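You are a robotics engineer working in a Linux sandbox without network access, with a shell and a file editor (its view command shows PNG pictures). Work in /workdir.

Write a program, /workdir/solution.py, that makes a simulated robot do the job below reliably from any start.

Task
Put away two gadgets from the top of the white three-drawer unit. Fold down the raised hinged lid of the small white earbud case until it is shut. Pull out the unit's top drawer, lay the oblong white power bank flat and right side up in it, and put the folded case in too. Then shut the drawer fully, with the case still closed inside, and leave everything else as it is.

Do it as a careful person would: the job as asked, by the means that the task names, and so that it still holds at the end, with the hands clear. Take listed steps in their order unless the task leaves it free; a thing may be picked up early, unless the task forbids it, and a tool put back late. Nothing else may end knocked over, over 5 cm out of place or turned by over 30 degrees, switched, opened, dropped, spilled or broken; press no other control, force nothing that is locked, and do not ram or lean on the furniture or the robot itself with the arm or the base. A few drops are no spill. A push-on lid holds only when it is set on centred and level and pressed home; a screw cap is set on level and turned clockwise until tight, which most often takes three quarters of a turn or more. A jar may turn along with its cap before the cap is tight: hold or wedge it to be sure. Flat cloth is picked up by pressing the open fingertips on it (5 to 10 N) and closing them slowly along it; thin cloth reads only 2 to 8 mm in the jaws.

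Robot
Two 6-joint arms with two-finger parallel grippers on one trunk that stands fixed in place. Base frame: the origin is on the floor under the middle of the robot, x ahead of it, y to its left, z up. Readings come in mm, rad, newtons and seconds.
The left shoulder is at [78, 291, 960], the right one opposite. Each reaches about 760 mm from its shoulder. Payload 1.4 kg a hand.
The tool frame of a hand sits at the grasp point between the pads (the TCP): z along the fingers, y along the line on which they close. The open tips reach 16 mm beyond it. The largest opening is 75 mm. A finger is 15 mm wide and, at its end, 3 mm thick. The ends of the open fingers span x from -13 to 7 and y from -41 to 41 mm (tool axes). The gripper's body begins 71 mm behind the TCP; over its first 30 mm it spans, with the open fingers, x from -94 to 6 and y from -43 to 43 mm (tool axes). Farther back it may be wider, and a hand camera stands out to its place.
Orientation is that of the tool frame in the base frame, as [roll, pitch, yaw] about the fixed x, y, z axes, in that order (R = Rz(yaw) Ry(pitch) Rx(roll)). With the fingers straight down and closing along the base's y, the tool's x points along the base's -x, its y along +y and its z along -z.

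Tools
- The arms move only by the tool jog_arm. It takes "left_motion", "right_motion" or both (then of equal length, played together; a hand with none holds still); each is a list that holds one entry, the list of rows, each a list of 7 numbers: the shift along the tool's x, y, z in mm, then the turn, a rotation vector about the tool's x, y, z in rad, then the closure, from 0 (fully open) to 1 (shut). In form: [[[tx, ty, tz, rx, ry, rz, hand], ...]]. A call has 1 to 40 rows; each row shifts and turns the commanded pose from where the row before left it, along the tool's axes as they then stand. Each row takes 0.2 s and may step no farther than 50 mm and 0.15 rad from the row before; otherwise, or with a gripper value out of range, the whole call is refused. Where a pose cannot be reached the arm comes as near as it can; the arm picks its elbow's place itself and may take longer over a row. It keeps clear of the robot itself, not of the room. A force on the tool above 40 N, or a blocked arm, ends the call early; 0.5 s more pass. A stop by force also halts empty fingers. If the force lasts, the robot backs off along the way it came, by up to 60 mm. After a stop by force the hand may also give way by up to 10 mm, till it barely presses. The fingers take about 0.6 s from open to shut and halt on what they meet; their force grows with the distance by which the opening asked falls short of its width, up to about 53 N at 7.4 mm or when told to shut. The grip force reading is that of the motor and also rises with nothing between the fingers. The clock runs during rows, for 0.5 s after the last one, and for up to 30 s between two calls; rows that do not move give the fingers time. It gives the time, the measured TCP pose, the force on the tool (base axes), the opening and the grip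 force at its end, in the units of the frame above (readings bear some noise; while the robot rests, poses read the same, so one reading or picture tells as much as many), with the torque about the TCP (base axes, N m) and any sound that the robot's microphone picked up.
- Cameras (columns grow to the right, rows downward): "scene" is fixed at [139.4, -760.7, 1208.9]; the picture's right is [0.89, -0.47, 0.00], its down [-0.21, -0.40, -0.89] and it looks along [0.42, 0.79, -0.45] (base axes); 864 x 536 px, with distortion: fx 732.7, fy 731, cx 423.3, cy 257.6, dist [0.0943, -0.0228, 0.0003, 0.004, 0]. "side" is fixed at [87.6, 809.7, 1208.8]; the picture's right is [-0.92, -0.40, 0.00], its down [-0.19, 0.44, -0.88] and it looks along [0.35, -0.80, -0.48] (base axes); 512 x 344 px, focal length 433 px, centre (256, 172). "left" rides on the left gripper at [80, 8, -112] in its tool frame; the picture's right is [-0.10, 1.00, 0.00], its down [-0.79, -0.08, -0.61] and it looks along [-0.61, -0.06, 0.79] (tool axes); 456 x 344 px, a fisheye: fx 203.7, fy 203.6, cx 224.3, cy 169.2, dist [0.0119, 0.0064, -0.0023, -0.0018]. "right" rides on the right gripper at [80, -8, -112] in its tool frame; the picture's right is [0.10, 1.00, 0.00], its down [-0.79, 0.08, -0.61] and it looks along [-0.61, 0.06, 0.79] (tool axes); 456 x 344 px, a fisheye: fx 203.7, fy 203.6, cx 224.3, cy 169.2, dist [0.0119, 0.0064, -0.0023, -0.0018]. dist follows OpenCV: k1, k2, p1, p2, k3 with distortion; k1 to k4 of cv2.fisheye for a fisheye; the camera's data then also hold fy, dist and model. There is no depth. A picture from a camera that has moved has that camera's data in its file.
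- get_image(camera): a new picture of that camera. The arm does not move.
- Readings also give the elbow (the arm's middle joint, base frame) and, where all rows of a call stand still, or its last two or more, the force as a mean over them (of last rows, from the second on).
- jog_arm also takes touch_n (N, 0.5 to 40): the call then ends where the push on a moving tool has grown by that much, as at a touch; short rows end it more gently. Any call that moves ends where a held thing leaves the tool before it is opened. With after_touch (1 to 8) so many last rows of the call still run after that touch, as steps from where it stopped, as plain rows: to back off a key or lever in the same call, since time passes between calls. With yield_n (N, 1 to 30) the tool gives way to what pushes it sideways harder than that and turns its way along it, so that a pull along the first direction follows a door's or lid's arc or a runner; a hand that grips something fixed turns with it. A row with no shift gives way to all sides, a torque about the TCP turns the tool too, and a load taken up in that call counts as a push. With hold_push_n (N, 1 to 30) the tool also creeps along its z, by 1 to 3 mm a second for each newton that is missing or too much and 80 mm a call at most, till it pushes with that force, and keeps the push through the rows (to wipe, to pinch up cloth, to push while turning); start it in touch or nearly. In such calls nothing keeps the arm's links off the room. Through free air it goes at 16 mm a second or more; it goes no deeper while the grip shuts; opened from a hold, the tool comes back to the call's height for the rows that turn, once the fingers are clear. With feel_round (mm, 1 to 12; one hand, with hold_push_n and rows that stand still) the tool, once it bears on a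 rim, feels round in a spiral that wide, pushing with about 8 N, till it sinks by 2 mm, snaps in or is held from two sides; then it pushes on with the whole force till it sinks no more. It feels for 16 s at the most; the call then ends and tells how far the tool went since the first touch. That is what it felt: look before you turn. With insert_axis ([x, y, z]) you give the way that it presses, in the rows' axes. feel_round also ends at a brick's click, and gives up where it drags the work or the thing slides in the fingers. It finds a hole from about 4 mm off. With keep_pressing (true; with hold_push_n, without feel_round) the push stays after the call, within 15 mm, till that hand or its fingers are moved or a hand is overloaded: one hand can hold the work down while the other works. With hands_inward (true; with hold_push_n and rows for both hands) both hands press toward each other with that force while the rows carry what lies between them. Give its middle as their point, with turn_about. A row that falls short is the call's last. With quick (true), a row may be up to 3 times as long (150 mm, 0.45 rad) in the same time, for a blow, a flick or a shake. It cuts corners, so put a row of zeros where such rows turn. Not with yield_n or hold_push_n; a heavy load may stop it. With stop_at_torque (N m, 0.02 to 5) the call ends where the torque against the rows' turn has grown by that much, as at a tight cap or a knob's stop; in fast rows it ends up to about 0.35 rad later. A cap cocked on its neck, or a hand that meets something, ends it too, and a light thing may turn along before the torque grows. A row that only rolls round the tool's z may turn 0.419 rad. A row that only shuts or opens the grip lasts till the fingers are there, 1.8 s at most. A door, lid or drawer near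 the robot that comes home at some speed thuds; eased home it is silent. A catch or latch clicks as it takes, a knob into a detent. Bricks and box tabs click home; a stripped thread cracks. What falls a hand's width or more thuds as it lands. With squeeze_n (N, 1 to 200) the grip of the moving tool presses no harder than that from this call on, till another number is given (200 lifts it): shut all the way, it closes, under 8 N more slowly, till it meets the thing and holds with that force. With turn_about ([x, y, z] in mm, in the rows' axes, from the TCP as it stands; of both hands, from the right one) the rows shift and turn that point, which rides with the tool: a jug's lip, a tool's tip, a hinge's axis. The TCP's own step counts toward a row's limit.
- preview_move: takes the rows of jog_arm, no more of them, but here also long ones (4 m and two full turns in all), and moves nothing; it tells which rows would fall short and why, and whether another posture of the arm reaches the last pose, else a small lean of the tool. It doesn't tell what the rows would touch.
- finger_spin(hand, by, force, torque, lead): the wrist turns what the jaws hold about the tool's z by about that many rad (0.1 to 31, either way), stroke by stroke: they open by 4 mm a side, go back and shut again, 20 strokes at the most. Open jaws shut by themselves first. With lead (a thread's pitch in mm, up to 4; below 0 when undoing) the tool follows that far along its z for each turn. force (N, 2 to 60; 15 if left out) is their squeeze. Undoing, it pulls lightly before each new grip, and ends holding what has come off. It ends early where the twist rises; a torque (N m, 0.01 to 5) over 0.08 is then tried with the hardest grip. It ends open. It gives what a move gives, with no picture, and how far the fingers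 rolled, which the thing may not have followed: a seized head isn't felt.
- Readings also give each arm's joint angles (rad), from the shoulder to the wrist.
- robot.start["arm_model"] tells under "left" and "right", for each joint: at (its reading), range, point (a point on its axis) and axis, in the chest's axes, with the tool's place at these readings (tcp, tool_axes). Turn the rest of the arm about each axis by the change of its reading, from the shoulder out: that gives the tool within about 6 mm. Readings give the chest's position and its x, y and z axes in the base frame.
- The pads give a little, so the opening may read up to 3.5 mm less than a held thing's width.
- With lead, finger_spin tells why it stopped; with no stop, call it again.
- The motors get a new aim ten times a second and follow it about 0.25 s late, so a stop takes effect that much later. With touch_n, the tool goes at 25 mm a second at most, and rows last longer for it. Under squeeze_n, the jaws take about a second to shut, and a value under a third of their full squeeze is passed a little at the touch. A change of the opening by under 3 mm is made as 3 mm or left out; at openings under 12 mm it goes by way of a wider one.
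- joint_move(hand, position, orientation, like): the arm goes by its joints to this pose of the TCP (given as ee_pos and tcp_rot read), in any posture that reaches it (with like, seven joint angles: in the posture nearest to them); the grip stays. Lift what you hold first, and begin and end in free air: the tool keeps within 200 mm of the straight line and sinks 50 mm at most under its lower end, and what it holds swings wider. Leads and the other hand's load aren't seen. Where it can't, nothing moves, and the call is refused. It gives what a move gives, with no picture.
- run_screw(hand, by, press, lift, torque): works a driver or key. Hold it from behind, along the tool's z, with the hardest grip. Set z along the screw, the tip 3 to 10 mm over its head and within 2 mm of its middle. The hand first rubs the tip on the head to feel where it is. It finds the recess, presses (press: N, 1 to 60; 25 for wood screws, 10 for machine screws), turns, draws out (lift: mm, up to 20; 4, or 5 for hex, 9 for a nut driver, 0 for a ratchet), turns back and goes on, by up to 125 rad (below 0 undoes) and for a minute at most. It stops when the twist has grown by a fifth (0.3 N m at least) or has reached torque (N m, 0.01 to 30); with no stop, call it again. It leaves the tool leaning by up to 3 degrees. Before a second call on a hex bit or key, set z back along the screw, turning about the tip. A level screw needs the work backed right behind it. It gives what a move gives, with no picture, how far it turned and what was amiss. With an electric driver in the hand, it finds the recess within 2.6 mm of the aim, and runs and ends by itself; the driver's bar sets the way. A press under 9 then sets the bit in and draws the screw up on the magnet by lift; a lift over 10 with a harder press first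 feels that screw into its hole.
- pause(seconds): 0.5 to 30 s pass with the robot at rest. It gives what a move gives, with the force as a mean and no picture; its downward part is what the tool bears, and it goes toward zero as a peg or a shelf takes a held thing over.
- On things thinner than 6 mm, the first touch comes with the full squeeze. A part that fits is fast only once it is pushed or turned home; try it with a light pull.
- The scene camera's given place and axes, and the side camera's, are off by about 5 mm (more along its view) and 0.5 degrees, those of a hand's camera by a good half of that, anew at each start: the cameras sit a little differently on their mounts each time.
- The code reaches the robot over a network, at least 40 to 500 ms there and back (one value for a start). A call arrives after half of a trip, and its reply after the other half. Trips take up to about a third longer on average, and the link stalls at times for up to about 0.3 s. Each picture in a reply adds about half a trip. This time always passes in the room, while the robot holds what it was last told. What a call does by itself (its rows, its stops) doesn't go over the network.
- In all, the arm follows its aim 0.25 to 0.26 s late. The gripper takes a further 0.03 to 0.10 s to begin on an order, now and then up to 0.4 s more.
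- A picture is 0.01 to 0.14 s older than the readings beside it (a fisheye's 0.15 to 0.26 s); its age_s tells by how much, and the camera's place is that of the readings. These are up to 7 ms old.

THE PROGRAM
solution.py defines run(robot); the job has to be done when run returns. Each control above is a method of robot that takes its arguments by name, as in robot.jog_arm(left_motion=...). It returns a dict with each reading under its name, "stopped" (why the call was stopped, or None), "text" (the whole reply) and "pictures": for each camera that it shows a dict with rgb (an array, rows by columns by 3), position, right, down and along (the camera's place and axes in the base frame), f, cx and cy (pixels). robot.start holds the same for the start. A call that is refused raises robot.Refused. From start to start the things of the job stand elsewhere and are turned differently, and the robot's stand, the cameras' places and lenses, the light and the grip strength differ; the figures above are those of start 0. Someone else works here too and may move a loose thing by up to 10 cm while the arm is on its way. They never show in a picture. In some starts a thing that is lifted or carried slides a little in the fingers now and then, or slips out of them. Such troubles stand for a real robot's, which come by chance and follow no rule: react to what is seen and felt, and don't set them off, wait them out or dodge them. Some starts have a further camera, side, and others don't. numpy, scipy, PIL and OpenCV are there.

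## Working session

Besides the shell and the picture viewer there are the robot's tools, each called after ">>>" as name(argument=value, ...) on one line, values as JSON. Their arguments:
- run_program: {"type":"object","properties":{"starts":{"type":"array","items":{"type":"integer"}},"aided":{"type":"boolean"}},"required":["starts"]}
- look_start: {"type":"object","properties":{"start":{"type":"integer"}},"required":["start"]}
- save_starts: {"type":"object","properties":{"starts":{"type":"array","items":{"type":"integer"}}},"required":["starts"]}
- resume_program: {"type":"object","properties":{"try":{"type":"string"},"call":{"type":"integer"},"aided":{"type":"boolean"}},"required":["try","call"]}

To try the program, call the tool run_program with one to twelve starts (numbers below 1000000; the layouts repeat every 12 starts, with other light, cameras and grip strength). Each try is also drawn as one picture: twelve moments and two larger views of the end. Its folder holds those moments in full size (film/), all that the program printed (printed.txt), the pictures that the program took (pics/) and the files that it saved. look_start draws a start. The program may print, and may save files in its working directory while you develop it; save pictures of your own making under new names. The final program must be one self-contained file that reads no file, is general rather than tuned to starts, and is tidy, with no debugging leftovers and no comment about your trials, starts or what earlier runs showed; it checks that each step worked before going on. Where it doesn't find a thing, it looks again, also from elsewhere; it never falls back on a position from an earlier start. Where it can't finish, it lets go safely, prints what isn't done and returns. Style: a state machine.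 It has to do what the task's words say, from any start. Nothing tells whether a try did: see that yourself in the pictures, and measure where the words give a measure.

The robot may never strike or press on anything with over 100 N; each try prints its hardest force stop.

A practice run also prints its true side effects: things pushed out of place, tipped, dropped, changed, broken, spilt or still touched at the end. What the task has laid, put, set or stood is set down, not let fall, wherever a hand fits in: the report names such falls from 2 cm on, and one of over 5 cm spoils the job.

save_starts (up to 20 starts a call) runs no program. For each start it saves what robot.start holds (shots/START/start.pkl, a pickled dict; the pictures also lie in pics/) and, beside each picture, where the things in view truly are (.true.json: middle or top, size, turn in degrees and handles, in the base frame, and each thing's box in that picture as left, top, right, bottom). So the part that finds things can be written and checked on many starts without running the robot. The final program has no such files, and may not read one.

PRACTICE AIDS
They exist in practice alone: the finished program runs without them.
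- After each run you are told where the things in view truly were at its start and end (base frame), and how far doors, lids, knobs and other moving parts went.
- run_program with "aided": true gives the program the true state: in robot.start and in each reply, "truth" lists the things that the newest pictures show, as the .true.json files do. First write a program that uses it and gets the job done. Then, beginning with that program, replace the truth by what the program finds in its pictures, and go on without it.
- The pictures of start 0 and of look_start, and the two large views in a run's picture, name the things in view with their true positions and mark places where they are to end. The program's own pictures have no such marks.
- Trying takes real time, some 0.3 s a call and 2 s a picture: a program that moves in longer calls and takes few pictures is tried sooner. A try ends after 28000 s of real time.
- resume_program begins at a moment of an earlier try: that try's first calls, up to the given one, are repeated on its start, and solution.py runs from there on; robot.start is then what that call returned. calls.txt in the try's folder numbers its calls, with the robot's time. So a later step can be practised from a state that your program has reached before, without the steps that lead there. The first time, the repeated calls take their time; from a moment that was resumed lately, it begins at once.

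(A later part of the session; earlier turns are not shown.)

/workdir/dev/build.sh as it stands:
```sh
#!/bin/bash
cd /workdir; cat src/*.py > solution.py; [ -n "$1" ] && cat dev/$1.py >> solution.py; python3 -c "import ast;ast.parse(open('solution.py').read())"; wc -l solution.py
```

```bash
cd /workdir; cat src/h_job.py; cat dev/tail.py
```

```text
# ---------------------------------------------------------------- the job

class State(Enum):
    FIND_UNIT = auto()
    SURVEY = auto()
    FOLD_LID = auto()
    OPEN_DRAWER = auto()
    DRAW_NEAR = auto()
    PICK = auto()
    LAY = auto()
    SHUT_DRAWER = auto()
    RECOVER = auto()
    GIVE_UP = auto()
    FINISH = auto()
    END = auto()


MOST_TRIES = {State.FIND_UNIT: 3, State.SURVEY: 40, State.FOLD_LID: 6, State.OPEN_DRAWER: 6, State.DRAW_NEAR: 5,
              State.PICK: 12, State.LAY: 10, State.SHUT_DRAWER: 6, State.RECOVER: 16}

# Poses from which the left hand looks over the unit (x, y, z, yaw, lean); the right one's are mirrored
VIEWPOINTS = [(-130, 50, 860, -0.25, 0.21), (-40, 20, 865, 0.0, 0.52), (-120, -40, 840, -0.1, 0.05), (-70, 130, 840, -0.6, 0.4)]


class Job:
    """The state machine. Each step ends in SURVEY, which looks at what has come of it and picks the next one."""

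    def __init__(self, robot):
        self.robot = robot
        self.arms = [Arm(robot, name) for name in ('left', 'right')]
        self.eyes = Eyes(robot, self.arms)
        self.bank = Gadget('power bank', BANK, (0,))
        self.case = Gadget('earbud case', CASE, (0, rad(60), rad(100)), lid=rad(100))
        self.gadgets = self.bank, self.case
        self.busy = None            # the arm at work; the other one is parked
        self.gadget = None          # the gadget to be stowed next
        self.grasp = None           # how it is held, while it is
        self.place = None           # where it is to go
        self.packed = False         # both gadgets have been seen to lie in the drawer as they should
        self.tries, self.losses = Counter(), 0

    def run(self):
        state = State.FIND_UNIT
        while state is not State.END:
            self.tries[state] += 1
            if self.tries[state] > MOST_TRIES.get(state, 1):
                state = State.GIVE_UP
            try:
                state = getattr(self, state.name.lower())()
            except (Trouble, self.robot.Refused) as trouble:
                print(f'{state.name}: {trouble}')
                if state in (State.GIVE_UP, State.FINISH):
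                    state = State.END
                else:
                    self.losses += isinstance(trouble, Lost)
                    state = State.RECOVER if self.losses < 2 else State.GIVE_UP

    def others(self, gadget):
        return [other.box for other in self.gadgets if other is not gadget and other.frame is not None]

    # getting about

    def rise(self, arm):
        """Go up to the safe height, along a line close by that leaves the hand room."""
        here = arm.pose
        height = SAFE_Z - here[2, 3]
        if height > 100:
            asides = grid(*[np.arange(-24, 25, 8)] * 2, [0]).T
            lines = shifted(here, asides + np.linspace(60, height, 10)[:, None, None] * Z)
            cost = arm.strain(lines, arm.opening, unit_boxes(self.eyes.slide), 35).max(0)
            line = lines[:, np.argmin(np.minimum(cost, 9) + norm(asides) / 40)]
            arm.glide(shifted(here, Z * 20), line[0], line[-1], step=20)
        elif height > 10:
            arm.glide(shifted(here, Z * height), step=25)

    def park(self, arm):
        self.rise(arm)
        goal = arm.base @ pose(arm.points[1] + (215, 0, -35), DOWN)
        arm.swing(arm.solve(goal[None], arm.angles)[0][0])

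    def engage(self, arm):
        """Make room for this arm."""
        if self.busy is not arm:
            self.park(self.arms[arm is self.arms[0]])
            self.busy = arm

    def travel(self, arm, goal):
        """Go to a pose from above, with the fingers open."""
        if arm.last_look is None:
            self.look_over(arm)
        self.engage(arm)
        self.rise(arm)
        arm.closure = 0.0
        arm.swing(arm.solve(shifted(goal, Z * max(SAFE_Z - goal[2, 3], 0))[None])[0][0])
        if norm(arm.miss(goal)) > 15:
            arm.glide(goal, step=25)

    # looking

    def look_over(self, arm, viewpoints=VIEWPOINTS):
        """A picture from the first viewpoint, or from the next ones while the hand has not yet seen the unit."""
        self.engage(arm)
        self.rise(arm)
        for x, y, z, yaw, lean in viewpoints:
            arm.swing(arm.solve(pose((x, y * arm.side, z), hand_axes(yaw * arm.side, lean))[None])[0][0])
            view = self.eyes.look(arm)
            if arm.last_look is not None:
                return view
        raise Trouble(f'the {arm.name} hand does not see the unit')

    def find_gadgets(self, first_view):
        """Find both gadgets, looking from further places and with the other hand while one is missing."""
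        this, other = self.busy, self.arms[self.busy is self.arms[0]]
        places = [(arm, VIEWPOINTS[k:]) for arm in (this, other) for k in range(len(VIEWPOINTS))][1:]
        views, fixed, missing = [first_view], self.eyes.look_fixed(), list(self.gadgets)
        while missing:
            gadget = missing[0]
            if self.eyes.find(gadget, views[-3:] + fixed):
                missing.pop(0)
            elif places:
                views.append(self.look_over(*places.pop(0)))
                fixed = self.eyes.look_fixed()
            else:
                raise Lost(f'the {gadget.name} is nowhere to be seen')

    def watch(self, arm, gadget, limit):
        """Look at the gadget from close by; the plan is off if it has moved by more than the limit."""
        before, view = replace(gadget), self.eyes.look(arm)
        if not self.eyes.believe(gadget, self.eyes.search_near(gadget, [gadget.lid], [view]), 5) or gadget.apart(before) > limit:
            raise Trouble(f'the {gadget.name} is not where it was')

    # states

    def find_unit(self):
        pictures = self.robot.start['pictures']
        if self.tries[State.FIND_UNIT] == 1:
            views = {name: View(pictures[name]) for name in ('scene', 'side') if name in pictures}
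        else:
            for arm in self.arms:
                self.park(arm)
                arm.rest()
            self.busy = None
            views = {name: self.eyes.picture(name) for name in pictures}
        self.eyes.find_unit(views)
        self.engage(self.arms[1])
        return State.SURVEY

    def survey(self):
        eyes = self.eyes
        view = self.look_over(self.busy)
        if self.packed:
            return State.FINISH if eyes.slide < SHUT_SLIDE else State.SHUT_DRAWER
        if eyes.slide < WIDE_SLIDE and any(gadget.in_drawer for gadget in self.gadgets):
            return State.OPEN_DRAWER
        self.find_gadgets(view)
        if self.case.lid:
            return State.FOLD_LID
        if eyes.slide < WIDE_SLIDE:
            return State.OPEN_DRAWER
        for self.gadget in self.gadgets:
            if not (self.gadget.laid and self.gadget.in_drawer):
                return State.PICK
        self.packed = True
        return State.SHUT_DRAWER

    def fold_lid(self):
        case = self.case
        arm, axes = plan_fold(self.arms, case, unit_boxes(self.eyes.slide) + self.others(case))

        def behind():
            return shifted(lid_stroke(case, axes, [case.lid])[0], 9 * case.frame[:3, 0] + 8 * Z)

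        self.travel(arm, arm.drawn_in(behind(), 50, 45))
        self.watch(arm, case, 20)
        arm.grip(FOLD_OPENING)
        arm.glide(arm.drawn_in(behind(), 22, 28))
        self.watch(arm, case, 12)
        arm.enter(behind(), Z * 18, 7)
        arm.glide(*lid_stroke(case, axes, np.linspace(case.lid, 0, 11)), step=5, free=False)
        arm.glide(shifted(arm.pose, Z * 35), step=10, free=False)
        arm.grip(FULL_OPENING)
        return State.SURVEY

    def move_drawer(self, ends):
        eyes = self.eyes
        start = eyes.slide
        arm, first, last, end = plan_stroke(self.arms, start, ends)

        def at_handhold(back):
            return shifted(first, X * (start - eyes.slide - 1.5)) @ pose(-Z * back)

        self.travel(arm, at_handhold(80))
        eyes.look(arm)
        arm.grip(BAR_OPENING)
        arm.glide(at_handhold(32))
        eyes.look(arm)
        arm.enter(at_handhold(0), -28 * first[:3, 2], 5)
        arm.grip(0, squeeze_n=12)
        if not 4 < arm.opening < 15:
            raise Trouble('the fingers have no hold of the drawer')
        before = arm.pose
        try:
            arm.glide(last, step=9, free=False)
            if end == 0:
                arm.press(X, 9, 60)
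            elif end > start:
                arm.press(-X, 12, arm.miss(last)[0] - 4)
        finally:
            self.drawer_moved(before[0, 3] - arm.pose[0, 3])
        arm.relax()
        arm.grip(BAR_OPENING)
        arm.glide(arm.pose @ pose(-Z * 60), step=10, free=False)
        arm.grip(FULL_OPENING)
        eyes.look(arm)
        return State.SURVEY

    def drawer_moved(self, by):
        self.eyes.slide, self.eyes.slide_doubt = self.eyes.slide + by, 8.0
        for gadget in self.gadgets:
            if gadget.in_drawer:
                gadget.frame = shifted(gadget.frame, -X * by)

    def open_drawer(self):
        return self.move_drawer(np.arange(230, max(self.eyes.slide + 15, 120), -10))

    def shut_drawer(self):
        return self.move_drawer([0, 120] if self.eyes.slide > 150 else [0])

    def draw_near(self):
        """Slide a gadget that cannot be stowed from where it lies to the front of the top."""
        gadget, slide, others = self.gadget, self.eyes.slide, self.others(self.gadget)
        gadget.misses = 0
        way = way_to_front(self.arms, gadget, slide, others)
        arm, hook = plan_drag(self.arms, gadget, way, unit_boxes(slide) + others)
        self.travel(arm, arm.drawn_in(gadget.frame @ hook, 45, 55))
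        self.watch(arm, gadget, 25)
        arm.grip(FOLD_OPENING)
        hook = gadget.frame @ hook
        arm.enter(shifted(hook, Z * 12), Z * 20, 7)
        arm.glide(*shifted(hook, np.array([-Z * 20, way - Z * 20, way + Z * 10])), step=5, free=False)
        arm.glide(shifted(arm.pose, Z * 35), step=10, free=False)
        arm.grip(FULL_OPENING)
        gadget.frame = shifted(gadget.frame, way)
        return State.SURVEY

    def pick(self):
        gadget = self.gadget
        gadget.misses += 1
        if gadget.misses > 3 and not gadget.in_drawer:
            return State.DRAW_NEAR
        try:
            grasp, self.place = plan_stow(self.arms, gadget, self.eyes.slide, self.others(gadget))
        except OutOfReach:
            if not gadget.in_drawer:
                return State.DRAW_NEAR
            print(f'The {gadget.name} lies in the drawer where no hand fits in; it stays as it is.')
            gadget.laid = True
            return State.SURVEY
        arm = grasp.arm

        def above(height):
            return shifted(gadget.frame @ grasp.approach, Z * height)

        self.travel(arm, arm.drawn_in(above(70), 0 if gadget.in_drawer else 25, 0))
        self.watch(arm, gadget, 25)
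        arm.grip(grasp.opening)
        arm.glide(above(HOVER + 15), above(HOVER))
        self.watch(arm, gadget, 12)
        arm.enter(above(0), Z * (HOVER - 5), 4.5)
        arm.grip(0, squeeze_n=30)
        if not grasp.holds:
            raise Trouble(f'the {gadget.name} is not in the fingers')
        self.grasp, gadget.laid, gadget.misses = grasp, False, 0
        return State.LAY

    def lay(self):
        gadget, grasp = self.gadget, self.grasp
        arm, goal = grasp.arm, self.place @ grasp.hold
        height = 25 if gadget.in_drawer else CARRY_Z - FLOOR_Z
        arm.glide(shifted(arm.pose, Z * (goal[2, 3] + height - arm.pose[2, 3])), step=8, free=False)
        self.check_hold()
        if not gadget.in_drawer:
            arm.glide(shifted(goal, Z * height), step=15)
            self.check_hold()
            arm.glide(shifted(goal, Z * 25), step=15)
            self.check_hold()
        arm.glide(shifted(goal, Z * 4), step=5, free=False)
        self.set_down(30)
        gadget.frame, gadget.laid = self.place, True
        return State.SURVEY

    def check_hold(self):
        self.eyes.look(self.grasp.arm)
        if not self.grasp.holds:
            raise Trouble(f'the {self.gadget.name} has slipped out of the fingers')

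    def set_down(self, limit):
        """Lower the held gadget till it is borne, and let go of it."""
        arm = self.grasp.arm
        if not arm.press(-Z, 4, limit):
            raise Trouble(f'nothing bears the {self.gadget.name}')
        arm.relax()
        arm.grip(self.grasp.opening)
        self.grasp = None
        arm.glide(shifted(arm.pose, Z * 35), step=10, free=False)
        self.rise(arm)
        arm.grip(FULL_OPENING)

    def recover(self):
        if all(arm.last_look is None for arm in self.arms):
            return State.FIND_UNIT
        arm = self.busy
        arm.relax()
        if self.grasp and self.grasp.holds:
            return State.LAY
        self.grasp = None
        self.eyes.slide_doubt = max(self.eyes.slide_doubt, 8.0)
        arm.grip(min(max(arm.opening + 14, BAR_OPENING), FULL_OPENING))
        self.rise(arm)
        arm.grip(FULL_OPENING)
        return State.SURVEY

    def give_up(self):
        steps = [('folding the lid shut', not self.case.lid)]
        steps += [(f'laying the {gadget.name} in the drawer', gadget.laid and gadget.in_drawer) for gadget in self.gadgets]
        print('Not done:', ', '.join([step for step, done in steps if not done] + ['shutting the drawer fully']) + '.')
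        if self.grasp and self.grasp.holds:
            self.set_down(self.busy.pose[2, 3] - FLOOR_Z)
        return State.FINISH

    def finish(self):
        if self.busy:
            self.busy.closure = 0.0
            self.park(self.busy)
        return State.END


def run(robot):
    Job(robot).run()


# ================= DEV HARNESS (logging only)
import pickle, time, traceback, builtins
np.set_printoptions(precision=1,suppress=True,linewidth=220)
LOGF=open('log.txt','w')
def log(*a): builtins.print(*a,file=LOGF,flush=True)
def print(*a): builtins.print(*a); log('>>>',*a)
class Rec:
    def __init__(s,r): s.r=r; s.start=r.start; s.Refused=r.Refused; s.log=[]; s.T={}; s.upd(r.start); s.t=0; s.U=None
    def upd(s,r):
        for o in r.get('truth',[]):
            if 'top' not in o: s.T[o['name']]=o
    def tru(s,g):
        if s.U is None:
            if 'white unit top drawer' not in s.T: return None
            h=s.T['white unit top drawer']; R=about(Z,rad(3.5)); s.U=pose(np.array(h['handles'][0])-R@(BAR-X*h['now']),R); s.U[2,3]=0
        o=s.T.get('white power bank' if g.size is BANK else 'earbud case')
        return o and (carry(inverse(s.U),o['centre'])-Z*(7 if g.size is BANK else 9),round(o['yaw']+86.5),o['tilt'],s.T.get('earbud case lid',{}).get('now') if g.size is CASE else '')
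    def __getattr__(s,n):
        def f(**k):
            r=getattr(s.r,n)(**k); s.upd(r); s.t=r.get('t',s.t); s.log.append((n,k,{a:b for a,b in r.items() if a!='pictures'}))
            if any('reach' in x for x in r): log('   !! short',len(s.log),[r[x] for x in r if 'reach' in x])
            if r.get('heard') or r.get('stopped'): log('   !!',len(s.log),s.t,r.get('heard'),r.get('stopped'))
            return r
        return f
VIEWS=[]; FITS=[]
def wrap(cls,name,after):
    old=getattr(cls,name) if isinstance(cls,type) else cls[name]
    def new(*a,**k):
        pre=a[1].pose if name=='look' else None
        out=old(*a,**k); after(out,pre,*a,**k); return out
    if isinstance(cls,type): setattr(cls,name,staticmethod(new) if isinstance(cls.__dict__[name],staticmethod) else new)
    else: cls[name]=new
def describe(T):
    R=T[:3,:3]; y=R[:,1]; yaw=np.arctan2(-y[0],y[1]); z=about(Z,-yaw)@R[:,2]
    return f'{T[:3,3]} yaw {np.degrees(yaw):.0f} lean {np.degrees(np.arcsin(z[0])):.0f} cant {np.degrees(np.arcsin(y[2])):.0f}'
wrap(globals(),'fit_edges',lambda out,pre,*a,**k:FITS.append(out))
def _look(v,before,self,arm,*a,**k):
    d=inverse(before)@arm.pose; f=max(FITS[-3:],key=lambda f:f.merit); del FITS[:]; R=self.robot
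    log(f' look#{len(R.log)} {arm.name} share {f.share:.2f} n {f.counts.sum():.0f} d',arm.pose[:3,3]-before[:3,3],np.degrees(turn_vector(d[:3,:3])),f'slide {self.slide:.1f} true',R.T.get('white unit top drawer',{}).get('now'))
    VIEWS.append(dict(call=len(R.log),cam=arm.name,pose=v.pose,lens=v.lens,slide=self.slide,mount=arm.mount,opening=arm.opening,truth=dict(R.T)))
wrap(Eyes,'look',_look)
def _lf(vs,pre,self):
    for n,v in zip(self.fixed,vs): VIEWS.append(dict(call=len(self.robot.log),cam=n,pose=v.pose,lens=v.lens,slide=self.slide,truth=dict(self.robot.T)))
wrap(Eyes,'look_fixed',_lf)
def _bel(ok,pre,g,S,least):
    ev,b=max(S,key=lambda s:s[0]); riv=max((m for m,o in S if o.apart(b)>20 or bool(o.lid)!=bool(b.lid)),default=0)
    log(f'   {"seen" if ok else "UNSEEN"} {g.name[-4:]} {ev:.0f}/{riv:.0f}',b.frame[:3,3],round(np.degrees(b.yaw)),round(np.degrees(b.lid)),'true',*(JOB.robot.tru(g) or ()))
wrap(Eyes,'believe',_bel)
def mark(tag,arm,goal=None):
    r=arm.reply; log(f'  {tag} #{len(arm.robot.log)} t={r["t"]}',*(['miss',arm.miss(goal)] if goal is not None else [carry(arm.pose,FINGERTIP)]),'F',r[arm.name+'_force'],'op',arm.opening,f'q3 {arm.angles[2]:.2f}')
wrap(Arm,'enter',lambda o,p,arm,goal,*a:mark('entered',arm,goal))
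wrap(Arm,'press',lambda o,p,arm,*a:mark(f'pressed {o}',arm))
wrap(Arm,'grip',lambda o,p,arm,op,**k:op==0 and mark('gripped',arm))
wrap(globals(),'plan_fold',lambda o,p,arms,case,b:log('  plan',o[0].name,describe(lid_stroke(case,o[1],[case.lid])[0])))
wrap(globals(),'plan_stroke',lambda o,*a:log('  plan',o[0].name,describe(o[1]),'->',describe(o[2]),o[3]))
wrap(globals(),'plan_stow',lambda o,p,arms,g,*a:log('  plan',o[0].arm.name,describe(g.frame@o[0].approach),'->',describe(o[1]@o[0].hold)))
wrap(globals(),'plan_drag',lambda o,p,arms,g,way,*a:log('  plan',o[0].name,describe(g.frame@o[1]),'way',way))
def _hold(o,p,self,*a):
    arm=self.busy; F=arm.pose@inverse(self.grasp.hold); log('   held',F[:3,3],round(np.degrees(np.arctan2(F[1,0],F[0,0]))),'op',arm.opening,'true',*(self.robot.tru(self.gadget) or ()))
wrap(Job,'check_hold',_hold)
for _s in State:
    if _s is not State.END:
        def _mk(old,name):
            def new(self): log(name,f'#{len(self.robot.log)} t={self.robot.t}'); return old(self)
            return new
        setattr(Job,_s.name.lower(),_mk(getattr(Job,_s.name.lower()),_s.name))
def run(robot):
    global JOB
    r=Rec(robot); resumed=robot.start['t']>1
    if resumed:
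        st=dict(robot.start); st['pictures']={}
        for c in ('scene','left','right'): st['pictures'][c]=r.get_image(camera=c)['pictures'][c]
        r.start=st
    JOB=Job(r); r.tru(JOB.bank)
    if resumed:
        JOB.eyes.slide=r.T['white unit top drawer']['now']
        for a in JOB.arms: a.anchor(); log('anchored',a.angles-a.aim)
    if 'inject' in globals(): inject(JOB)
    try: JOB.run()
    except Exception: print(traceback.format_exc())
    finally: pickle.dump(dict(start=r.start,log=r.log,views=VIEWS,U=r.U),open('log.pkl','wb'))
```

```bash
cd /workdir; dev/build.sh tail; grep -c inject solution.py
```

```text
1451 solution.py
1
```

>>> run_program(starts=[23,24,25,26,27,28,29,30,31,32,33,34], aided=true)

```text
start 23: the program ran to its end; ended at 341 s after 166 calls; force stops 0; side effects: none; picture: runs/017_start23/film.png
truly, at the start (base frame, mm): earbud case lid middle [619.0, -40.0, 741.0], turned to 100.0 degrees (shut 0.0, open 100.0); white unit top drawer middle [625.0, 31.0, 531.0], slid to 12.0 (shut 0.0, open 240.0); white power bank middle [600.0, 80.0, 707.0], turned -90.0 degrees; white unit top drawer top [688.0, 35.0, 464.0], turned -87.0 degrees; earbud case middle [590.0, -40.0, 709.0], turned -90.0 degrees; microphone cable middle [362.0, -268.0, 1264.0]; microphone arm lower link middle [671.0, -211.0, 990.0], turned to -0.0 degrees (shut -10.0, open 25.0)
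truly, at the end (base frame, mm): earbud case lid middle [660.0, 51.0, 485.0], turned to -0.0 degrees (shut 0.0, open 100.0); white unit top drawer middle [637.0, 32.0, 531.0], slid to -0.0 (shut 0.0, open 240.0); white power bank middle [663.0, -62.0, 471.0], turned -72.0 degrees; white unit top drawer top [700.0, 36.0, 464.0], turned -87.0 degrees; earbud case middle [660.0, 51.0, 473.0], turned -11.0 degrees; microphone cable middle [362.0, -268.0, 1264.0]; microphone arm lower link middle [671.0, -211.0, 990.0], turned to -0.0 degrees (shut -10.0, open 25.0); microphone arm swivel middle [665.0, -209.0, 788.0], turned to 0.0 degrees (shut -50.0, open 35.0)
truly, parts that move: earbud case lid turns from 0 (shut) to 100 (open) degrees: 100 at the start, -0 to 100 on the way, -0 at the end; white unit top drawer slides from 0 (shut) to 240 (open) mm: 12 at the start, -0 to 205.3 on the way, -0 at the end; microphone arm lower link turns from -10 (shut) to 25 (open) degrees: -0 at the start, -0 to -0 on the way, -0 at the end; microphone arm swivel turns from -50 (shut) to 35 (open) degrees: 0 at the start, 0 to 0 on the way, 0 at the end; audio interface monitor knob turns from 0 (shut) to 270 (open) degrees: 180 at the start, 180 to 180 on the way, 180 at the end; audio interface dim key slides from 0 (shut) to 2 (open) mm: -0 at the start, -0 to -0 on the way, -0 at the end; audio interface mute key slides from 0 (shut) to 2 (open) mm: -0 at the start, -0 to -0 on the way, -0 at the end; audio interface low cut key slides from 0 (shut) to 2 (open) mm: -0 at the start, -0 to -0 on the way, -0 at the end

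start 24: the program ran to its end; ended at 378 s after 189 calls; force stops 0; side effects: none; picture: runs/017_start24/film.png
truly, at the start (base frame, mm): earbud case lid middle [619.0, -40.0, 741.0], turned to 100.0 degrees (shut 0.0, open 100.0); white unit top drawer middle [625.0, 31.0, 531.0], slid to 12.0 (shut 0.0, open 240.0); white power bank middle [600.0, 80.0, 707.0], turned -90.0 degrees; white unit top drawer top [688.0, 35.0, 464.0], turned -87.0 degrees; earbud case middle [590.0, -40.0, 709.0], turned -90.0 degrees; microphone cable middle [362.0, -268.0, 1264.0]; microphone arm lower link middle [671.0, -211.0, 990.0], turned to -0.0 degrees (shut -10.0, open 25.0); microphone arm swivel middle [665.0, -209.0, 788.0], turned to 0.0 degrees (shut -50.0, open 35.0)
truly, at the end (base frame, mm): earbud case lid middle [645.0, 70.0, 485.0], turned to -0.0 degrees (shut 0.0, open 100.0); white unit top drawer middle [637.0, 32.0, 531.0], slid to -0.0 (shut 0.0, open 240.0); white unit top drawer top [700.0, 36.0, 464.0], turned -87.0 degrees; earbud case middle [645.0, 70.0, 473.0], turned -11.0 degrees; microphone cable middle [362.0, -268.0, 1264.0]; microphone arm lower link middle [671.0, -211.0, 990.0], turned to 0.0 degrees (shut -10.0, open 25.0); microphone arm swivel middle [665.0, -209.0, 788.0], turned to 0.0 degrees (shut -50.0, open 35.0)
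truly, parts that move: earbud case lid turns from 0 (shut) to 100 (open) degrees: 100 at the start, -0 to 100 on the way, -0 at the end; white unit top drawer slides from 0 (shut) to 240 (open) mm: 12 at the start, -0 to 206 on the way, -0 at the end; microphone arm lower link turns from -10 (shut) to 25 (open) degrees: -0 at the start, -0 to -0 on the way, 0 at the end; microphone arm swivel turns from -50 (shut) to 35 (open) degrees: 0 at the start, 0 to 0 on the way, 0 at the end; audio interface dim key slides from 0 (shut) to 2 (open) mm: -0 at the start, -0 to -0 on the way, -0 at the end; audio interface low cut key slides from 0 (shut) to 2 (open) mm: -0 at the start, -0 to -0 on the way, -0 at the end; audio interface phantom key slides from 0 (shut) to 2 (open) mm: -0 at the start, -0 to -0 on the way, -0 at the end; audio interface mono key slides from 0 (shut) to 2 (open) mm: -0 at the start, -0 to -0 on the way, -0 at the end
PICK: the power bank is not where it was

start 25: the program ran to its end; ended at 357 s after 194 calls; force stops 0; side effects: none; picture: runs/017_start25/film.png
truly, at the start (base frame, mm): earbud case lid middle [619.0, 10.0, 741.0], turned to 100.0 degrees (shut 0.0, open 100.0); white unit top drawer middle [625.0, 81.0, 531.0], slid to 12.0 (shut 0.0, open 240.0); white power bank middle [600.0, 130.0, 707.0], turned -90.0 degrees; earbud case middle [590.0, 10.0, 709.0], turned -90.0 degrees; microphone arm lower link middle [671.0, -161.0, 990.0], turned to -0.0 degrees (shut -10.0, open 25.0); microphone arm swivel middle [665.0, -159.0, 788.0], turned to 0.0 degrees (shut -50.0, open 35.0); white gaming headset middle [735.0, -49.0, 783.0], turned -90.0 degrees; microphone cable to the interface middle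 [772.0, -193.0, 758.0]; audio interface dim key middle [772.0, -257.0, 788.0], slid to -0.0 (shut 0.0, open 2.0); audio interface mute key middle [773.0, -290.0, 788.0], slid to -0.0 (shut 0.0, open 2.0)
truly, at the end (base frame, mm): earbud case lid middle [653.0, 83.0, 485.0], turned to -0.0 degrees (shut 0.0, open 100.0); white unit top drawer middle [637.0, 82.0, 531.0], slid to -0.0 (shut 0.0, open 240.0); white power bank middle [667.0, -8.0, 471.0], turned -73.0 degrees; white unit top drawer top [700.0, 86.0, 464.0], turned -87.0 degrees; earbud case middle [653.0, 83.0, 473.0], turned -162.0 degrees; microphone arm lower link middle [671.0, -161.0, 990.0], turned to -0.0 degrees (shut -10.0, open 25.0); microphone arm swivel middle [665.0, -159.0, 788.0], turned to 0.0 degrees (shut -50.0, open 35.0)
truly, parts that move: earbud case lid turns from 0 (shut) to 100 (open) degrees: 100 at the start, -0 to 100 on the way, -0 at the end; white unit top drawer slides from 0 (shut) to 240 (open) mm: 12 at the start, -0 to 214.1 on the way, -0 at the end; microphone arm lower link turns from -10 (shut) to 25 (open) degrees: -0 at the start, -0 to -0 on the way, -0 at the end; microphone arm swivel turns from -50 (shut) to 35 (open) degrees: 0 at the start, 0 to 0 on the way, 0 at the end; audio interface dim key slides from 0 (shut) to 2 (open) mm: -0 at the start, -0 to -0 on the way, -0 at the end; audio interface mute key slides from 0 (shut) to 2 (open) mm: -0 at the start, -0 to -0 on the way, -0 at the end; audio interface low cut key slides from 0 (shut) to 2 (open) mm: -0 at the start, -0 to -0 on the way, -0 at the end; audio interface phantom key slides from 0 (shut) to 2 (open) mm: -0 at the start, -0 to -0 on the way, -0 at the end
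PICK: the power bank is not where it was
LAY: the left arm was stopped: stopped in row 8 (left hand): the held thing left the tool; the commanded pose is now the measured one

start 26: the program ran to its end; ended at 290 s after 150 calls; force stops 0; side effects: none; picture: runs/017_start26/film.png
truly, at the start (base frame, mm): earbud case lid middle [619.0, -40.0, 741.0], turned to 100.0 degrees (shut 0.0, open 100.0); white unit top drawer middle [625.0, 31.0, 531.0], slid to 12.0 (shut 0.0, open 240.0); white power bank middle [600.0, 80.0, 707.0], turned -90.0 degrees; white unit top drawer top [688.0, 35.0, 464.0], turned -86.0 degrees; earbud case middle [590.0, -40.0, 709.0], turned -90.0 degrees; microphone arm lower link middle [672.0, -210.0, 990.0], turned to 0.3 degrees (shut -10.0, open 25.0); microphone arm swivel middle [665.0, -209.0, 788.0], turned to -0.0 degrees (shut -50.0, open 35.0); white gaming headset middle [735.0, -98.0, 783.0], turned -90.0 degrees; microphone cable to the interface middle [772.0, -243.0, 758.0]; audio interface dim key middle [772.0, -307.0, 788.0], slid to -0.0 (shut 0.0, open 2.0); headset cable middle [768.0, 83.0, 705.0]; audio interface mute key middle [773.0, -340.0, 788.0], slid to -0.0 (shut 0.0, open 2.0); headphone plug middle [734.0, -426.0, 765.0], turned -88.0 degrees; audio interface low cut key middle [805.0, -305.0, 796.0], slid to -0.0 (shut 0.0, open 2.0)
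truly, at the end (base frame, mm): earbud case lid middle [654.0, 51.0, 485.0], turned to -0.0 degrees (shut 0.0, open 100.0); white unit top drawer middle [637.0, 32.0, 531.0], slid to -0.0 (shut 0.0, open 240.0); white power bank middle [655.0, -63.0, 471.0], turned -73.0 degrees; white unit top drawer top [700.0, 36.0, 464.0], turned -86.0 degrees; earbud case middle [654.0, 51.0, 473.0], turned -10.0 degrees; microphone arm lower link middle [672.0, -210.0, 990.0], turned to 0.3 degrees (shut -10.0, open 25.0); microphone arm swivel middle [665.0, -209.0, 788.0], turned to -0.0 degrees (shut -50.0, open 35.0)
truly, parts that move: earbud case lid turns from 0 (shut) to 100 (open) degrees: 100 at the start, -0 to 100 on the way, -0 at the end; white unit top drawer slides from 0 (shut) to 240 (open) mm: 12 at the start, -0 to 215.7 on the way, -0 at the end; microphone arm lower link turns from -10 (shut) to 25 (open) degrees: 0.3 at the start, 0.3 to 0.3 on the way, 0.3 at the end; microphone arm swivel turns from -50 (shut) to 35 (open) degrees: -0 at the start, -0 to -0 on the way, -0 at the end; audio interface dim key slides from 0 (shut) to 2 (open) mm: -0 at the start, -0 to -0 on the way, -0 at the end; audio interface mute key slides from 0 (shut) to 2 (open) mm: -0 at the start, -0 to -0 on the way, -0 at the end; audio interface low cut key slides from 0 (shut) to 2 (open) mm: -0 at the start, -0 to -0 on the way, -0 at the end; audio interface phantom key slides from 0 (shut) to 2 (open) mm: -0 at the start, -0 to -0 on the way, -0 at the end

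start 27: the program ran to its end; ended at 314 s after 146 calls; force stops 0; side effects: none; picture: runs/017_start27/film.png
truly, at the start (base frame, mm): earbud case lid middle [619.0, -40.0, 741.0], turned to 100.0 degrees (shut 0.0, open 100.0); white unit top drawer middle [625.0, 31.0, 531.0], slid to 12.0 (shut 0.0, open 240.0); white power bank middle [600.0, 80.0, 707.0], turned -90.0 degrees; white unit top drawer top [688.0, 35.0, 464.0], turned -87.0 degrees; earbud case middle [590.0, -40.0, 709.0], turned -90.0 degrees; microphone cable middle [362.0, -268.0, 1264.0]; microphone arm lower link middle [671.0, -211.0, 990.0], turned to -0.0 degrees (shut -10.0, open 25.0); microphone arm swivel middle [665.0, -209.0, 788.0], turned to 0.0 degrees (shut -50.0, open 35.0)
truly, at the end (base frame, mm): earbud case lid middle [666.0, 50.0, 485.0], turned to -0.0 degrees (shut 0.0, open 100.0); white unit top drawer middle [637.0, 32.0, 531.0], slid to -0.0 (shut 0.0, open 240.0); white power bank middle [654.0, -60.0, 471.0], turned -74.0 degrees; white unit top drawer top [700.0, 36.0, 464.0], turned -87.0 degrees; earbud case middle [666.0, 50.0, 473.0], turned -11.0 degrees; microphone cable middle [362.0, -268.0, 1264.0]; microphone arm lower link middle [671.0, -211.0, 990.0], turned to -0.0 degrees (shut -10.0, open 25.0); microphone arm swivel middle [665.0, -209.0, 788.0], turned to 0.0 degrees (shut -50.0, open 35.0)
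truly, parts that move: earbud case lid turns from 0 (shut) to 100 (open) degrees: 100 at the start, -0 to 100 on the way, -0 at the end; white unit top drawer slides from 0 (shut) to 240 (open) mm: 12 at the start, -0 to 214.6 on the way, -0 at the end; microphone arm lower link turns from -10 (shut) to 25 (open) degrees: -0 at the start, -0 to -0 on the way, -0 at the end; microphone arm swivel turns from -50 (shut) to 35 (open) degrees: 0 at the start, 0 to 0 on the way, 0 at the end; audio interface dim key slides from 0 (shut) to 2 (open) mm: -0 at the start, -0 to -0 on the way, -0 at the end; audio interface low cut key slides from 0 (shut) to 2 (open) mm: -0 at the start, -0 to -0 on the way, -0 at the end; audio interface mute key slides from 0 (shut) to 2 (open) mm: -0 at the start, -0 to -0 on the way, -0 at the end; audio interface phantom key slides from 0 (shut) to 2 (open) mm: -0 at the start, -0 to -0 on the way, -0 at the end

start 28: the program ran to its end; ended at 344 s after 150 calls; force stops 0; side effects: none; picture: runs/017_start28/film.png
truly, at the start (base frame, mm): earbud case lid middle [619.0, -40.0, 741.0], turned to 100.0 degrees (shut 0.0, open 100.0); white unit top drawer middle [625.0, 31.0, 531.0], slid to 12.0 (shut 0.0, open 240.0); white power bank middle [600.0, 80.0, 707.0], turned -90.0 degrees; white unit top drawer top [688.0, 35.0, 464.0], turned -86.0 degrees; earbud case middle [590.0, -40.0, 709.0], turned -90.0 degrees; microphone arm lower link middle [671.0, -210.0, 990.0], turned to 0.0 degrees (shut -10.0, open 25.0); microphone arm swivel middle [665.0, -209.0, 788.0], turned to -0.0 degrees (shut -50.0, open 35.0); audio interface dim key middle [772.0, -307.0, 788.0], slid to -0.0 (shut 0.0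, open 2.0); microphone cable to the interface middle [772.0, -243.0, 758.0]; white gaming headset middle [735.0, -98.0, 783.0], turned -90.0 degrees; audio interface mute key middle [773.0, -340.0, 788.0], slid to -0.0 (shut 0.0, open 2.0); headphone plug middle [734.0, -426.0, 765.0], turned -88.0 degrees; audio interface low cut key middle [805.0, -305.0, 796.0], slid to -0.0 (shut 0.0, open 2.0)
truly, at the end (base frame, mm): earbud case lid middle [660.0, 61.0, 485.0], turned to -0.0 degrees (shut 0.0, open 100.0); white unit top drawer middle [637.0, 32.0, 531.0], slid to -0.0 (shut 0.0, open 240.0); white power bank middle [663.0, -65.0, 471.0], turned -71.0 degrees; white unit top drawer top [700.0, 36.0, 464.0], turned -86.0 degrees; earbud case middle [660.0, 61.0, 473.0], turned -11.0 degrees; microphone arm lower link middle [671.0, -210.0, 990.0], turned to 0.1 degrees (shut -10.0, open 25.0); microphone arm swivel middle [665.0, -209.0, 788.0], turned to -0.0 degrees (shut -50.0, open 35.0)
truly, parts that move: earbud case lid turns from 0 (shut) to 100 (open) degrees: 100 at the start, -0 to 100 on the way, -0 at the end; white unit top drawer slides from 0 (shut) to 240 (open) mm: 12 at the start, -0 to 209 on the way, -0 at the end; microphone arm lower link turns from -10 (shut) to 25 (open) degrees: 0 at the start, 0 to 0.1 on the way, 0.1 at the end; microphone arm swivel turns from -50 (shut) to 35 (open) degrees: -0 at the start, -0 to -0 on the way, -0 at the end; audio interface dim key slides from 0 (shut) to 2 (open) mm: -0 at the start, -0 to -0 on the way, -0 at the end; audio interface mute key slides from 0 (shut) to 2 (open) mm: -0 at the start, -0 to -0 on the way, -0 at the end; audio interface low cut key slides from 0 (shut) to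 2 (open) mm: -0 at the start, -0 to -0 on the way, -0 at the end; audio interface phantom key slides from 0 (shut) to 2 (open) mm: -0 at the start, -0 to -0 on the way, -0 at the end

start 29: the program ran to its end; ended at 385 s after 192 calls; force stops 0; side effects: none; picture: runs/017_start29/film.png
truly, at the start (base frame, mm): earbud case lid middle [569.0, -40.0, 741.0], turned to 100.0 degrees (shut 0.0, open 100.0); white unit top drawer middle [575.0, 31.0, 531.0], slid to 12.0 (shut 0.0, open 240.0); white power bank middle [550.0, 80.0, 707.0], turned -90.0 degrees; earbud case middle [540.0, -40.0, 709.0], turned -90.0 degrees; microphone arm lower link middle [621.0, -210.0, 990.0], turned to 0.0 degrees (shut -10.0, open 25.0); microphone arm swivel middle [615.0, -209.0, 788.0], turned to 0.0 degrees (shut -50.0, open 35.0); white gaming headset middle [685.0, -98.0, 783.0], turned -90.0 degrees; microphone cable middle [312.0, -268.0, 1264.0]; microphone cable to the interface middle [722.0, -243.0, 758.0]; audio interface dim key middle [722.0, -307.0, 788.0], slid to -0.0 (shut 0.0, open 2.0); audio interface low cut key middle [755.0, -305.0, 796.0], slid to -0.0 (shut 0.0, open 2.0); headset cable middle [718.0, 83.0, 705.0]
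truly, at the end (base frame, mm): earbud case lid middle [606.0, 76.0, 485.0], turned to -0.0 degrees (shut 0.0, open 100.0); white unit top drawer middle [587.0, 32.0, 531.0], slid to -0.0 (shut 0.0, open 240.0); white power bank middle [612.0, -65.0, 471.0], turned -87.0 degrees; white unit top drawer top [650.0, 36.0, 464.0], turned -87.0 degrees; earbud case middle [606.0, 76.0, 473.0], turned -11.0 degrees; microphone arm lower link middle [633.0, -209.0, 989.0], turned to 3.4 degrees (shut -10.0, open 25.0); microphone arm swivel middle [615.0, -209.0, 788.0], turned to 0.1 degrees (shut -50.0, open 35.0); microphone cable middle [341.0, -267.0, 1281.0]; headphone plug middle [684.0, -426.0, 765.0], turned -88.0 degrees; audio interface dim key middle [722.0, -307.0, 788.0], slid to -0.0 (shut 0.0, open 2.0)
truly, parts that move: earbud case lid turns from 0 (shut) to 100 (open) degrees: 100 at the start, -0 to 100 on the way, -0 at the end; white unit top drawer slides from 0 (shut) to 240 (open) mm: 12 at the start, -0 to 228.3 on the way, -0 at the end; microphone arm lower link turns from -10 (shut) to 25 (open) degrees: 0 at the start, 0 to 3.4 on the way, 3.4 at the end; microphone arm swivel turns from -50 (shut) to 35 (open) degrees: 0 at the start, 0 to 0.7 on the way, 0.1 at the end; audio interface dim key slides from 0 (shut) to 2 (open) mm: -0 at the start, -0 to -0 on the way, -0 at the end; audio interface low cut key slides from 0 (shut) to 2 (open) mm: -0 at the start, -0 to -0 on the way, -0 at the end; audio interface phantom key slides from 0 (shut) to 2 (open) mm: -0 at the start, -0 to -0 on the way, -0 at the end; audio interface monitor knob turns from 0 (shut) to 270 (open) degrees: 180 at the start, 180 to 180 on the way, 180 at the end

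start 30: the program ran to its end; ended at 304 s after 139 calls; force stops 0; side effects: power bank was dropped, not set down; picture: runs/017_start30/film.png
truly, at the start (base frame, mm): earbud case lid middle [619.0, -40.0, 741.0], turned to 100.0 degrees (shut 0.0, open 100.0); white unit top drawer middle [625.0, 31.0, 531.0], slid to 12.0 (shut 0.0, open 240.0); white power bank middle [600.0, 80.0, 707.0], turned -90.0 degrees; white unit top drawer top [688.0, 35.0, 464.0], turned -87.0 degrees; earbud case middle [590.0, -40.0, 709.0], turned -90.0 degrees; microphone arm lower link middle [671.0, -211.0, 990.0], turned to -0.0 degrees (shut -10.0, open 25.0); microphone arm swivel middle [665.0, -209.0, 788.0], turned to 0.0 degrees (shut -50.0, open 35.0)
truly, at the end (base frame, mm): white unit top drawer middle [637.0, 32.0, 531.0], slid to -0.0 (shut 0.0, open 240.0); white power bank middle [624.0, -37.0, 471.0], turned 151.0 degrees; white unit top drawer top [700.0, 36.0, 464.0], turned -87.0 degrees; microphone arm lower link middle [671.0, -211.0, 990.0], turned to -0.0 degrees (shut -10.0, open 25.0); microphone arm swivel middle [665.0, -209.0, 788.0], turned to 0.0 degrees (shut -50.0, open 35.0)
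truly, parts that move: earbud case lid turns from 0 (shut) to 100 (open) degrees: 100 at the start, -0 to 100 on the way, -0 at the end; white unit top drawer slides from 0 (shut) to 240 (open) mm: 12 at the start, -0 to 215.2 on the way, -0 at the end; microphone arm lower link turns from -10 (shut) to 25 (open) degrees: -0 at the start, -0 to -0 on the way, -0 at the end; microphone arm swivel turns from -50 (shut) to 35 (open) degrees: 0 at the start, 0 to 0 on the way, 0 at the end; audio interface mute key slides from 0 (shut) to 2 (open) mm: -0 at the start, -0 to -0 on the way, -0 at the end; audio interface monitor knob turns from 0 (shut) to 270 (open) degrees: 180 at the start, 180 to 180 on the way, 180 at the end; audio interface gain knob turns from 0 (shut) to 270 (open) degrees: 0 at the start, 0 to 0 on the way, 0 at the end; white unit middle drawer slides from 0 (shut) to 240 (open) mm: 0 at the start, 0 to 0 on the way, 0 at the end
LAY: the left arm was stopped: stopped in row 11 (left hand): the held thing left the tool; the commanded pose is now the measured one
The power bank lies in the drawer where no hand fits in; it stays as it is.
LAY: the right arm was stopped: stopped in row 16 (right hand): the held thing left the tool; the commanded pose is now the measured one
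The earbud case lies in the drawer where no hand fits in; it stays as it is.

start 31: the program ran to its end; ended at 408 s after 205 calls; force stops 0; side effects: none; picture: runs/017_start31/film.png
truly, at the start (base frame, mm): earbud case lid middle [619.0, -40.0, 741.0], turned to 100.0 degrees (shut 0.0, open 100.0); white unit top drawer middle [625.0, 31.0, 531.0], slid to 12.0 (shut 0.0, open 240.0); white power bank middle [600.0, 80.0, 707.0], turned -90.0 degrees; white unit top drawer top [688.0, 35.0, 464.0], turned -87.0 degrees; earbud case middle [590.0, -40.0, 709.0], turned -90.0 degrees; microphone arm lower link middle [671.0, -211.0, 990.0], turned to -0.0 degrees (shut -10.0, open 25.0); microphone arm swivel middle [665.0, -209.0, 788.0], turned to 0.0 degrees (shut -50.0, open 35.0); white gaming headset middle [735.0, -99.0, 783.0], turned -90.0 degrees
truly, at the end (base frame, mm): earbud case lid middle [664.0, 13.0, 485.0], turned to -0.0 degrees (shut 0.0, open 100.0); white unit top drawer middle [637.0, 32.0, 531.0], slid to -0.0 (shut 0.0, open 240.0); white power bank middle [649.0, 113.0, 471.0], turned -102.0 degrees; white unit top drawer top [700.0, 36.0, 464.0], turned -87.0 degrees; earbud case middle [664.0, 13.0, 473.0], turned -26.0 degrees; microphone arm lower link middle [671.0, -211.0, 990.0], turned to 0.0 degrees (shut -10.0, open 25.0); microphone arm swivel middle [665.0, -209.0, 788.0], turned to 0.0 degrees (shut -50.0, open 35.0)
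truly, parts that move: earbud case lid turns from 0 (shut) to 100 (open) degrees: 100 at the start, -0 to 100 on the way, -0 at the end; white unit top drawer slides from 0 (shut) to 240 (open) mm: 12 at the start, -0 to 211.8 on the way, -0 at the end; microphone arm lower link turns from -10 (shut) to 25 (open) degrees: -0 at the start, -0 to -0 on the way, 0 at the end; microphone arm swivel turns from -50 (shut) to 35 (open) degrees: 0 at the start, 0 to 0 on the way, 0 at the end; audio interface monitor knob turns from 0 (shut) to 270 (open) degrees: 180 at the start, 180 to 180 on the way, 180 at the end; audio interface gain knob turns from 0 (shut) to 270 (open) degrees: 0 at the start, 0 to 0 on the way, 0 at the end; white unit middle drawer slides from 0 (shut) to 240 (open) mm: 0 at the start, 0 to 0 on the way, 0 at the end; audio interface phantom key slides from 0 (shut) to 2 (open) mm: -0 at the start, -0 to -0 on the way, -0 at the end
PICK: the power bank is not where it was
LAY: the right arm was stopped: stopped in row 7 (right hand): the held thing left the tool; the commanded pose is now the measured one

start 32: the program ran to its end; ended at 279 s after 148 calls; force stops 0; side effects: none; picture: runs/017_start32/film.png
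truly, at the start (base frame, mm): earbud case lid middle [619.0, -40.0, 741.0], turned to 100.0 degrees (shut 0.0, open 100.0); white unit top drawer middle [625.0, 31.0, 531.0], slid to 12.0 (shut 0.0, open 240.0); white power bank middle [600.0, 80.0, 707.0], turned -90.0 degrees; white unit top drawer top [688.0, 35.0, 464.0], turned -87.0 degrees; earbud case middle [590.0, -40.0, 709.0], turned -90.0 degrees; microphone cable middle [362.0, -268.0, 1264.0]; microphone arm lower link middle [671.0, -211.0, 990.0], turned to -0.0 degrees (shut -10.0, open 25.0); microphone arm swivel middle [665.0, -209.0, 788.0], turned to 0.0 degrees (shut -50.0, open 35.0)
truly, at the end (base frame, mm): earbud case lid middle [663.0, 53.0, 485.0], turned to -0.0 degrees (shut 0.0, open 100.0); white unit top drawer middle [637.0, 32.0, 531.0], slid to -0.0 (shut 0.0, open 240.0); white power bank middle [664.0, -65.0, 471.0], turned -72.0 degrees; white unit top drawer top [700.0, 36.0, 464.0], turned -87.0 degrees; earbud case middle [663.0, 53.0, 473.0], turned -11.0 degrees; microphone cable middle [362.0, -268.0, 1264.0]; microphone arm lower link middle [671.0, -211.0, 990.0], turned to -0.0 degrees (shut -10.0, open 25.0); microphone arm swivel middle [665.0, -209.0, 788.0], turned to 0.0 degrees (shut -50.0, open 35.0)
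truly, parts that move: earbud case lid turns from 0 (shut) to 100 (open) degrees: 100 at the start, -0 to 100 on the way, -0 at the end; white unit top drawer slides from 0 (shut) to 240 (open) mm: 12 at the start, -0 to 201.5 on the way, -0 at the end; microphone arm lower link turns from -10 (shut) to 25 (open) degrees: -0 at the start, -0 to -0 on the way, -0 at the end; microphone arm swivel turns from -50 (shut) to 35 (open) degrees: 0 at the start, 0 to 0 on the way, 0 at the end; audio interface monitor knob turns from 0 (shut) to 270 (open) degrees: 180 at the start, 180 to 180 on the way, 180 at the end; audio interface gain knob turns from 0 (shut) to 270 (open) degrees: 0 at the start, 0 to 0 on the way, 0 at the end; white unit middle drawer slides from 0 (shut) to 240 (open) mm: 0 at the start, 0 to 0 on the way, 0 at the end; white unit bottom drawer slides from 0 (shut) to 240 (open) mm: 0 at the start, 0 to 0 on the way, 0 at the end

start 33: the program ran to its end; ended at 304 s after 148 calls; force stops 0; side effects: none; picture: runs/017_start33/film.png
truly, at the start (base frame, mm): earbud case lid middle [619.0, -40.0, 741.0], turned to 100.0 degrees (shut 0.0, open 100.0); white unit top drawer middle [625.0, 31.0, 531.0], slid to 12.0 (shut 0.0, open 240.0); white power bank middle [600.0, 80.0, 707.0], turned -90.0 degrees; white unit top drawer top [688.0, 35.0, 464.0], turned -87.0 degrees; earbud case middle [590.0, -40.0, 709.0], turned -90.0 degrees; microphone arm lower link middle [671.0, -211.0, 990.0], turned to -0.0 degrees (shut -10.0, open 25.0); microphone arm swivel middle [665.0, -209.0, 788.0], turned to 0.0 degrees (shut -50.0, open 35.0); microphone cable middle [362.0, -268.0, 1264.0]; white gaming headset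 middle [735.0, -99.0, 783.0], turned -90.0 degrees; microphone cable to the interface middle [772.0, -243.0, 758.0]
truly, at the end (base frame, mm): earbud case lid middle [659.0, 57.0, 485.0], turned to -0.0 degrees (shut 0.0, open 100.0); white unit top drawer middle [637.0, 32.0, 531.0], slid to -0.0 (shut 0.0, open 240.0); white power bank middle [655.0, -63.0, 471.0], turned -73.0 degrees; white unit top drawer top [700.0, 36.0, 464.0], turned -87.0 degrees; earbud case middle [659.0, 57.0, 473.0], turned -11.0 degrees; microphone cable middle [362.0, -268.0, 1264.0]; microphone arm lower link middle [671.0, -211.0, 990.0], turned to 0.0 degrees (shut -10.0, open 25.0); microphone arm swivel middle [665.0, -209.0, 788.0], turned to 0.0 degrees (shut -50.0, open 35.0)
truly, parts that move: earbud case lid turns from 0 (shut) to 100 (open) degrees: 100 at the start, -0 to 100 on the way, -0 at the end; white unit top drawer slides from 0 (shut) to 240 (open) mm: 12 at the start, -0 to 212.8 on the way, -0 at the end; microphone arm lower link turns from -10 (shut) to 25 (open) degrees: -0 at the start, -0 to -0 on the way, 0 at the end; microphone arm swivel turns from -50 (shut) to 35 (open) degrees: 0 at the start, 0 to 0 on the way, 0 at the end; audio interface dim key slides from 0 (shut) to 2 (open) mm: -0 at the start, -0 to -0 on the way, -0 at the end; audio interface low cut key slides from 0 (shut) to 2 (open) mm: -0 at the start, -0 to -0 on the way, -0 at the end; audio interface mute key slides from 0 (shut) to 2 (open) mm: -0 at the start, -0 to -0 on the way, -0 at the end; audio interface phantom key slides from 0 (shut) to 2 (open) mm: -0 at the start, -0 to -0 on the way, -0 at the end

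start 34: the program ran to its end; ended at 319 s after 160 calls; force stops 0; side effects: none; picture: runs/017_start34/film.png
truly, at the start (base frame, mm): earbud case lid middle [619.0, -40.0, 741.0], turned to 100.0 degrees (shut 0.0, open 100.0); white unit top drawer middle [625.0, 31.0, 531.0], slid to 12.0 (shut 0.0, open 240.0); white power bank middle [600.0, 80.0, 707.0], turned -90.0 degrees; white unit top drawer top [688.0, 35.0, 464.0], turned -87.0 degrees; earbud case middle [590.0, -40.0, 709.0], turned -90.0 degrees; microphone arm lower link middle [671.0, -211.0, 990.0], turned to -0.0 degrees (shut -10.0, open 25.0); microphone arm swivel middle [665.0, -209.0, 788.0], turned to 0.0 degrees (shut -50.0, open 35.0); microphone cable middle [362.0, -268.0, 1264.0]; white gaming headset middle [735.0, -99.0, 783.0], turned -90.0 degrees; microphone cable to the interface middle [772.0, -243.0, 758.0]; headphone plug middle [734.0, -426.0, 765.0], turned -88.0 degrees
truly, at the end (base frame, mm): earbud case lid middle [663.0, 54.0, 485.0], turned to -0.0 degrees (shut 0.0, open 100.0); white unit top drawer middle [637.0, 32.0, 531.0], slid to 0.3 (shut 0.0, open 240.0); white power bank middle [666.0, -61.0, 471.0], turned -73.0 degrees; earbud case middle [663.0, 54.0, 473.0], turned -11.0 degrees; microphone cable middle [362.0, -268.0, 1264.0]; microphone arm lower link middle [671.0, -211.0, 990.0], turned to -0.0 degrees (shut -10.0, open 25.0); microphone arm swivel middle [665.0, -209.0, 788.0], turned to 0.0 degrees (shut -50.0, open 35.0)
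truly, parts that move: earbud case lid turns from 0 (shut) to 100 (open) degrees: 100 at the start, -0 to 100 on the way, -0 at the end; white unit top drawer slides from 0 (shut) to 240 (open) mm: 12 at the start, -0 to 215.5 on the way, 0.3 at the end; microphone arm lower link turns from -10 (shut) to 25 (open) degrees: -0 at the start, -0 to -0 on the way, -0 at the end; microphone arm swivel turns from -50 (shut) to 35 (open) degrees: 0 at the start, 0 to 0 on the way, 0 at the end; audio interface monitor knob turns from 0 (shut) to 270 (open) degrees: 180 at the start, 180 to 180 on the way, 180 at the end; audio interface gain knob turns from 0 (shut) to 270 (open) degrees: 0 at the start, 0 to 0 on the way, 0 at the end; white unit middle drawer slides from 0 (shut) to 240 (open) mm: 0 at the start, 0 to 0 on the way, 0 at the end; white unit bottom drawer slides from 0 (shut) to 240 (open) mm: 0 at the start, 0 to 0 on the way, 0 at the end
```

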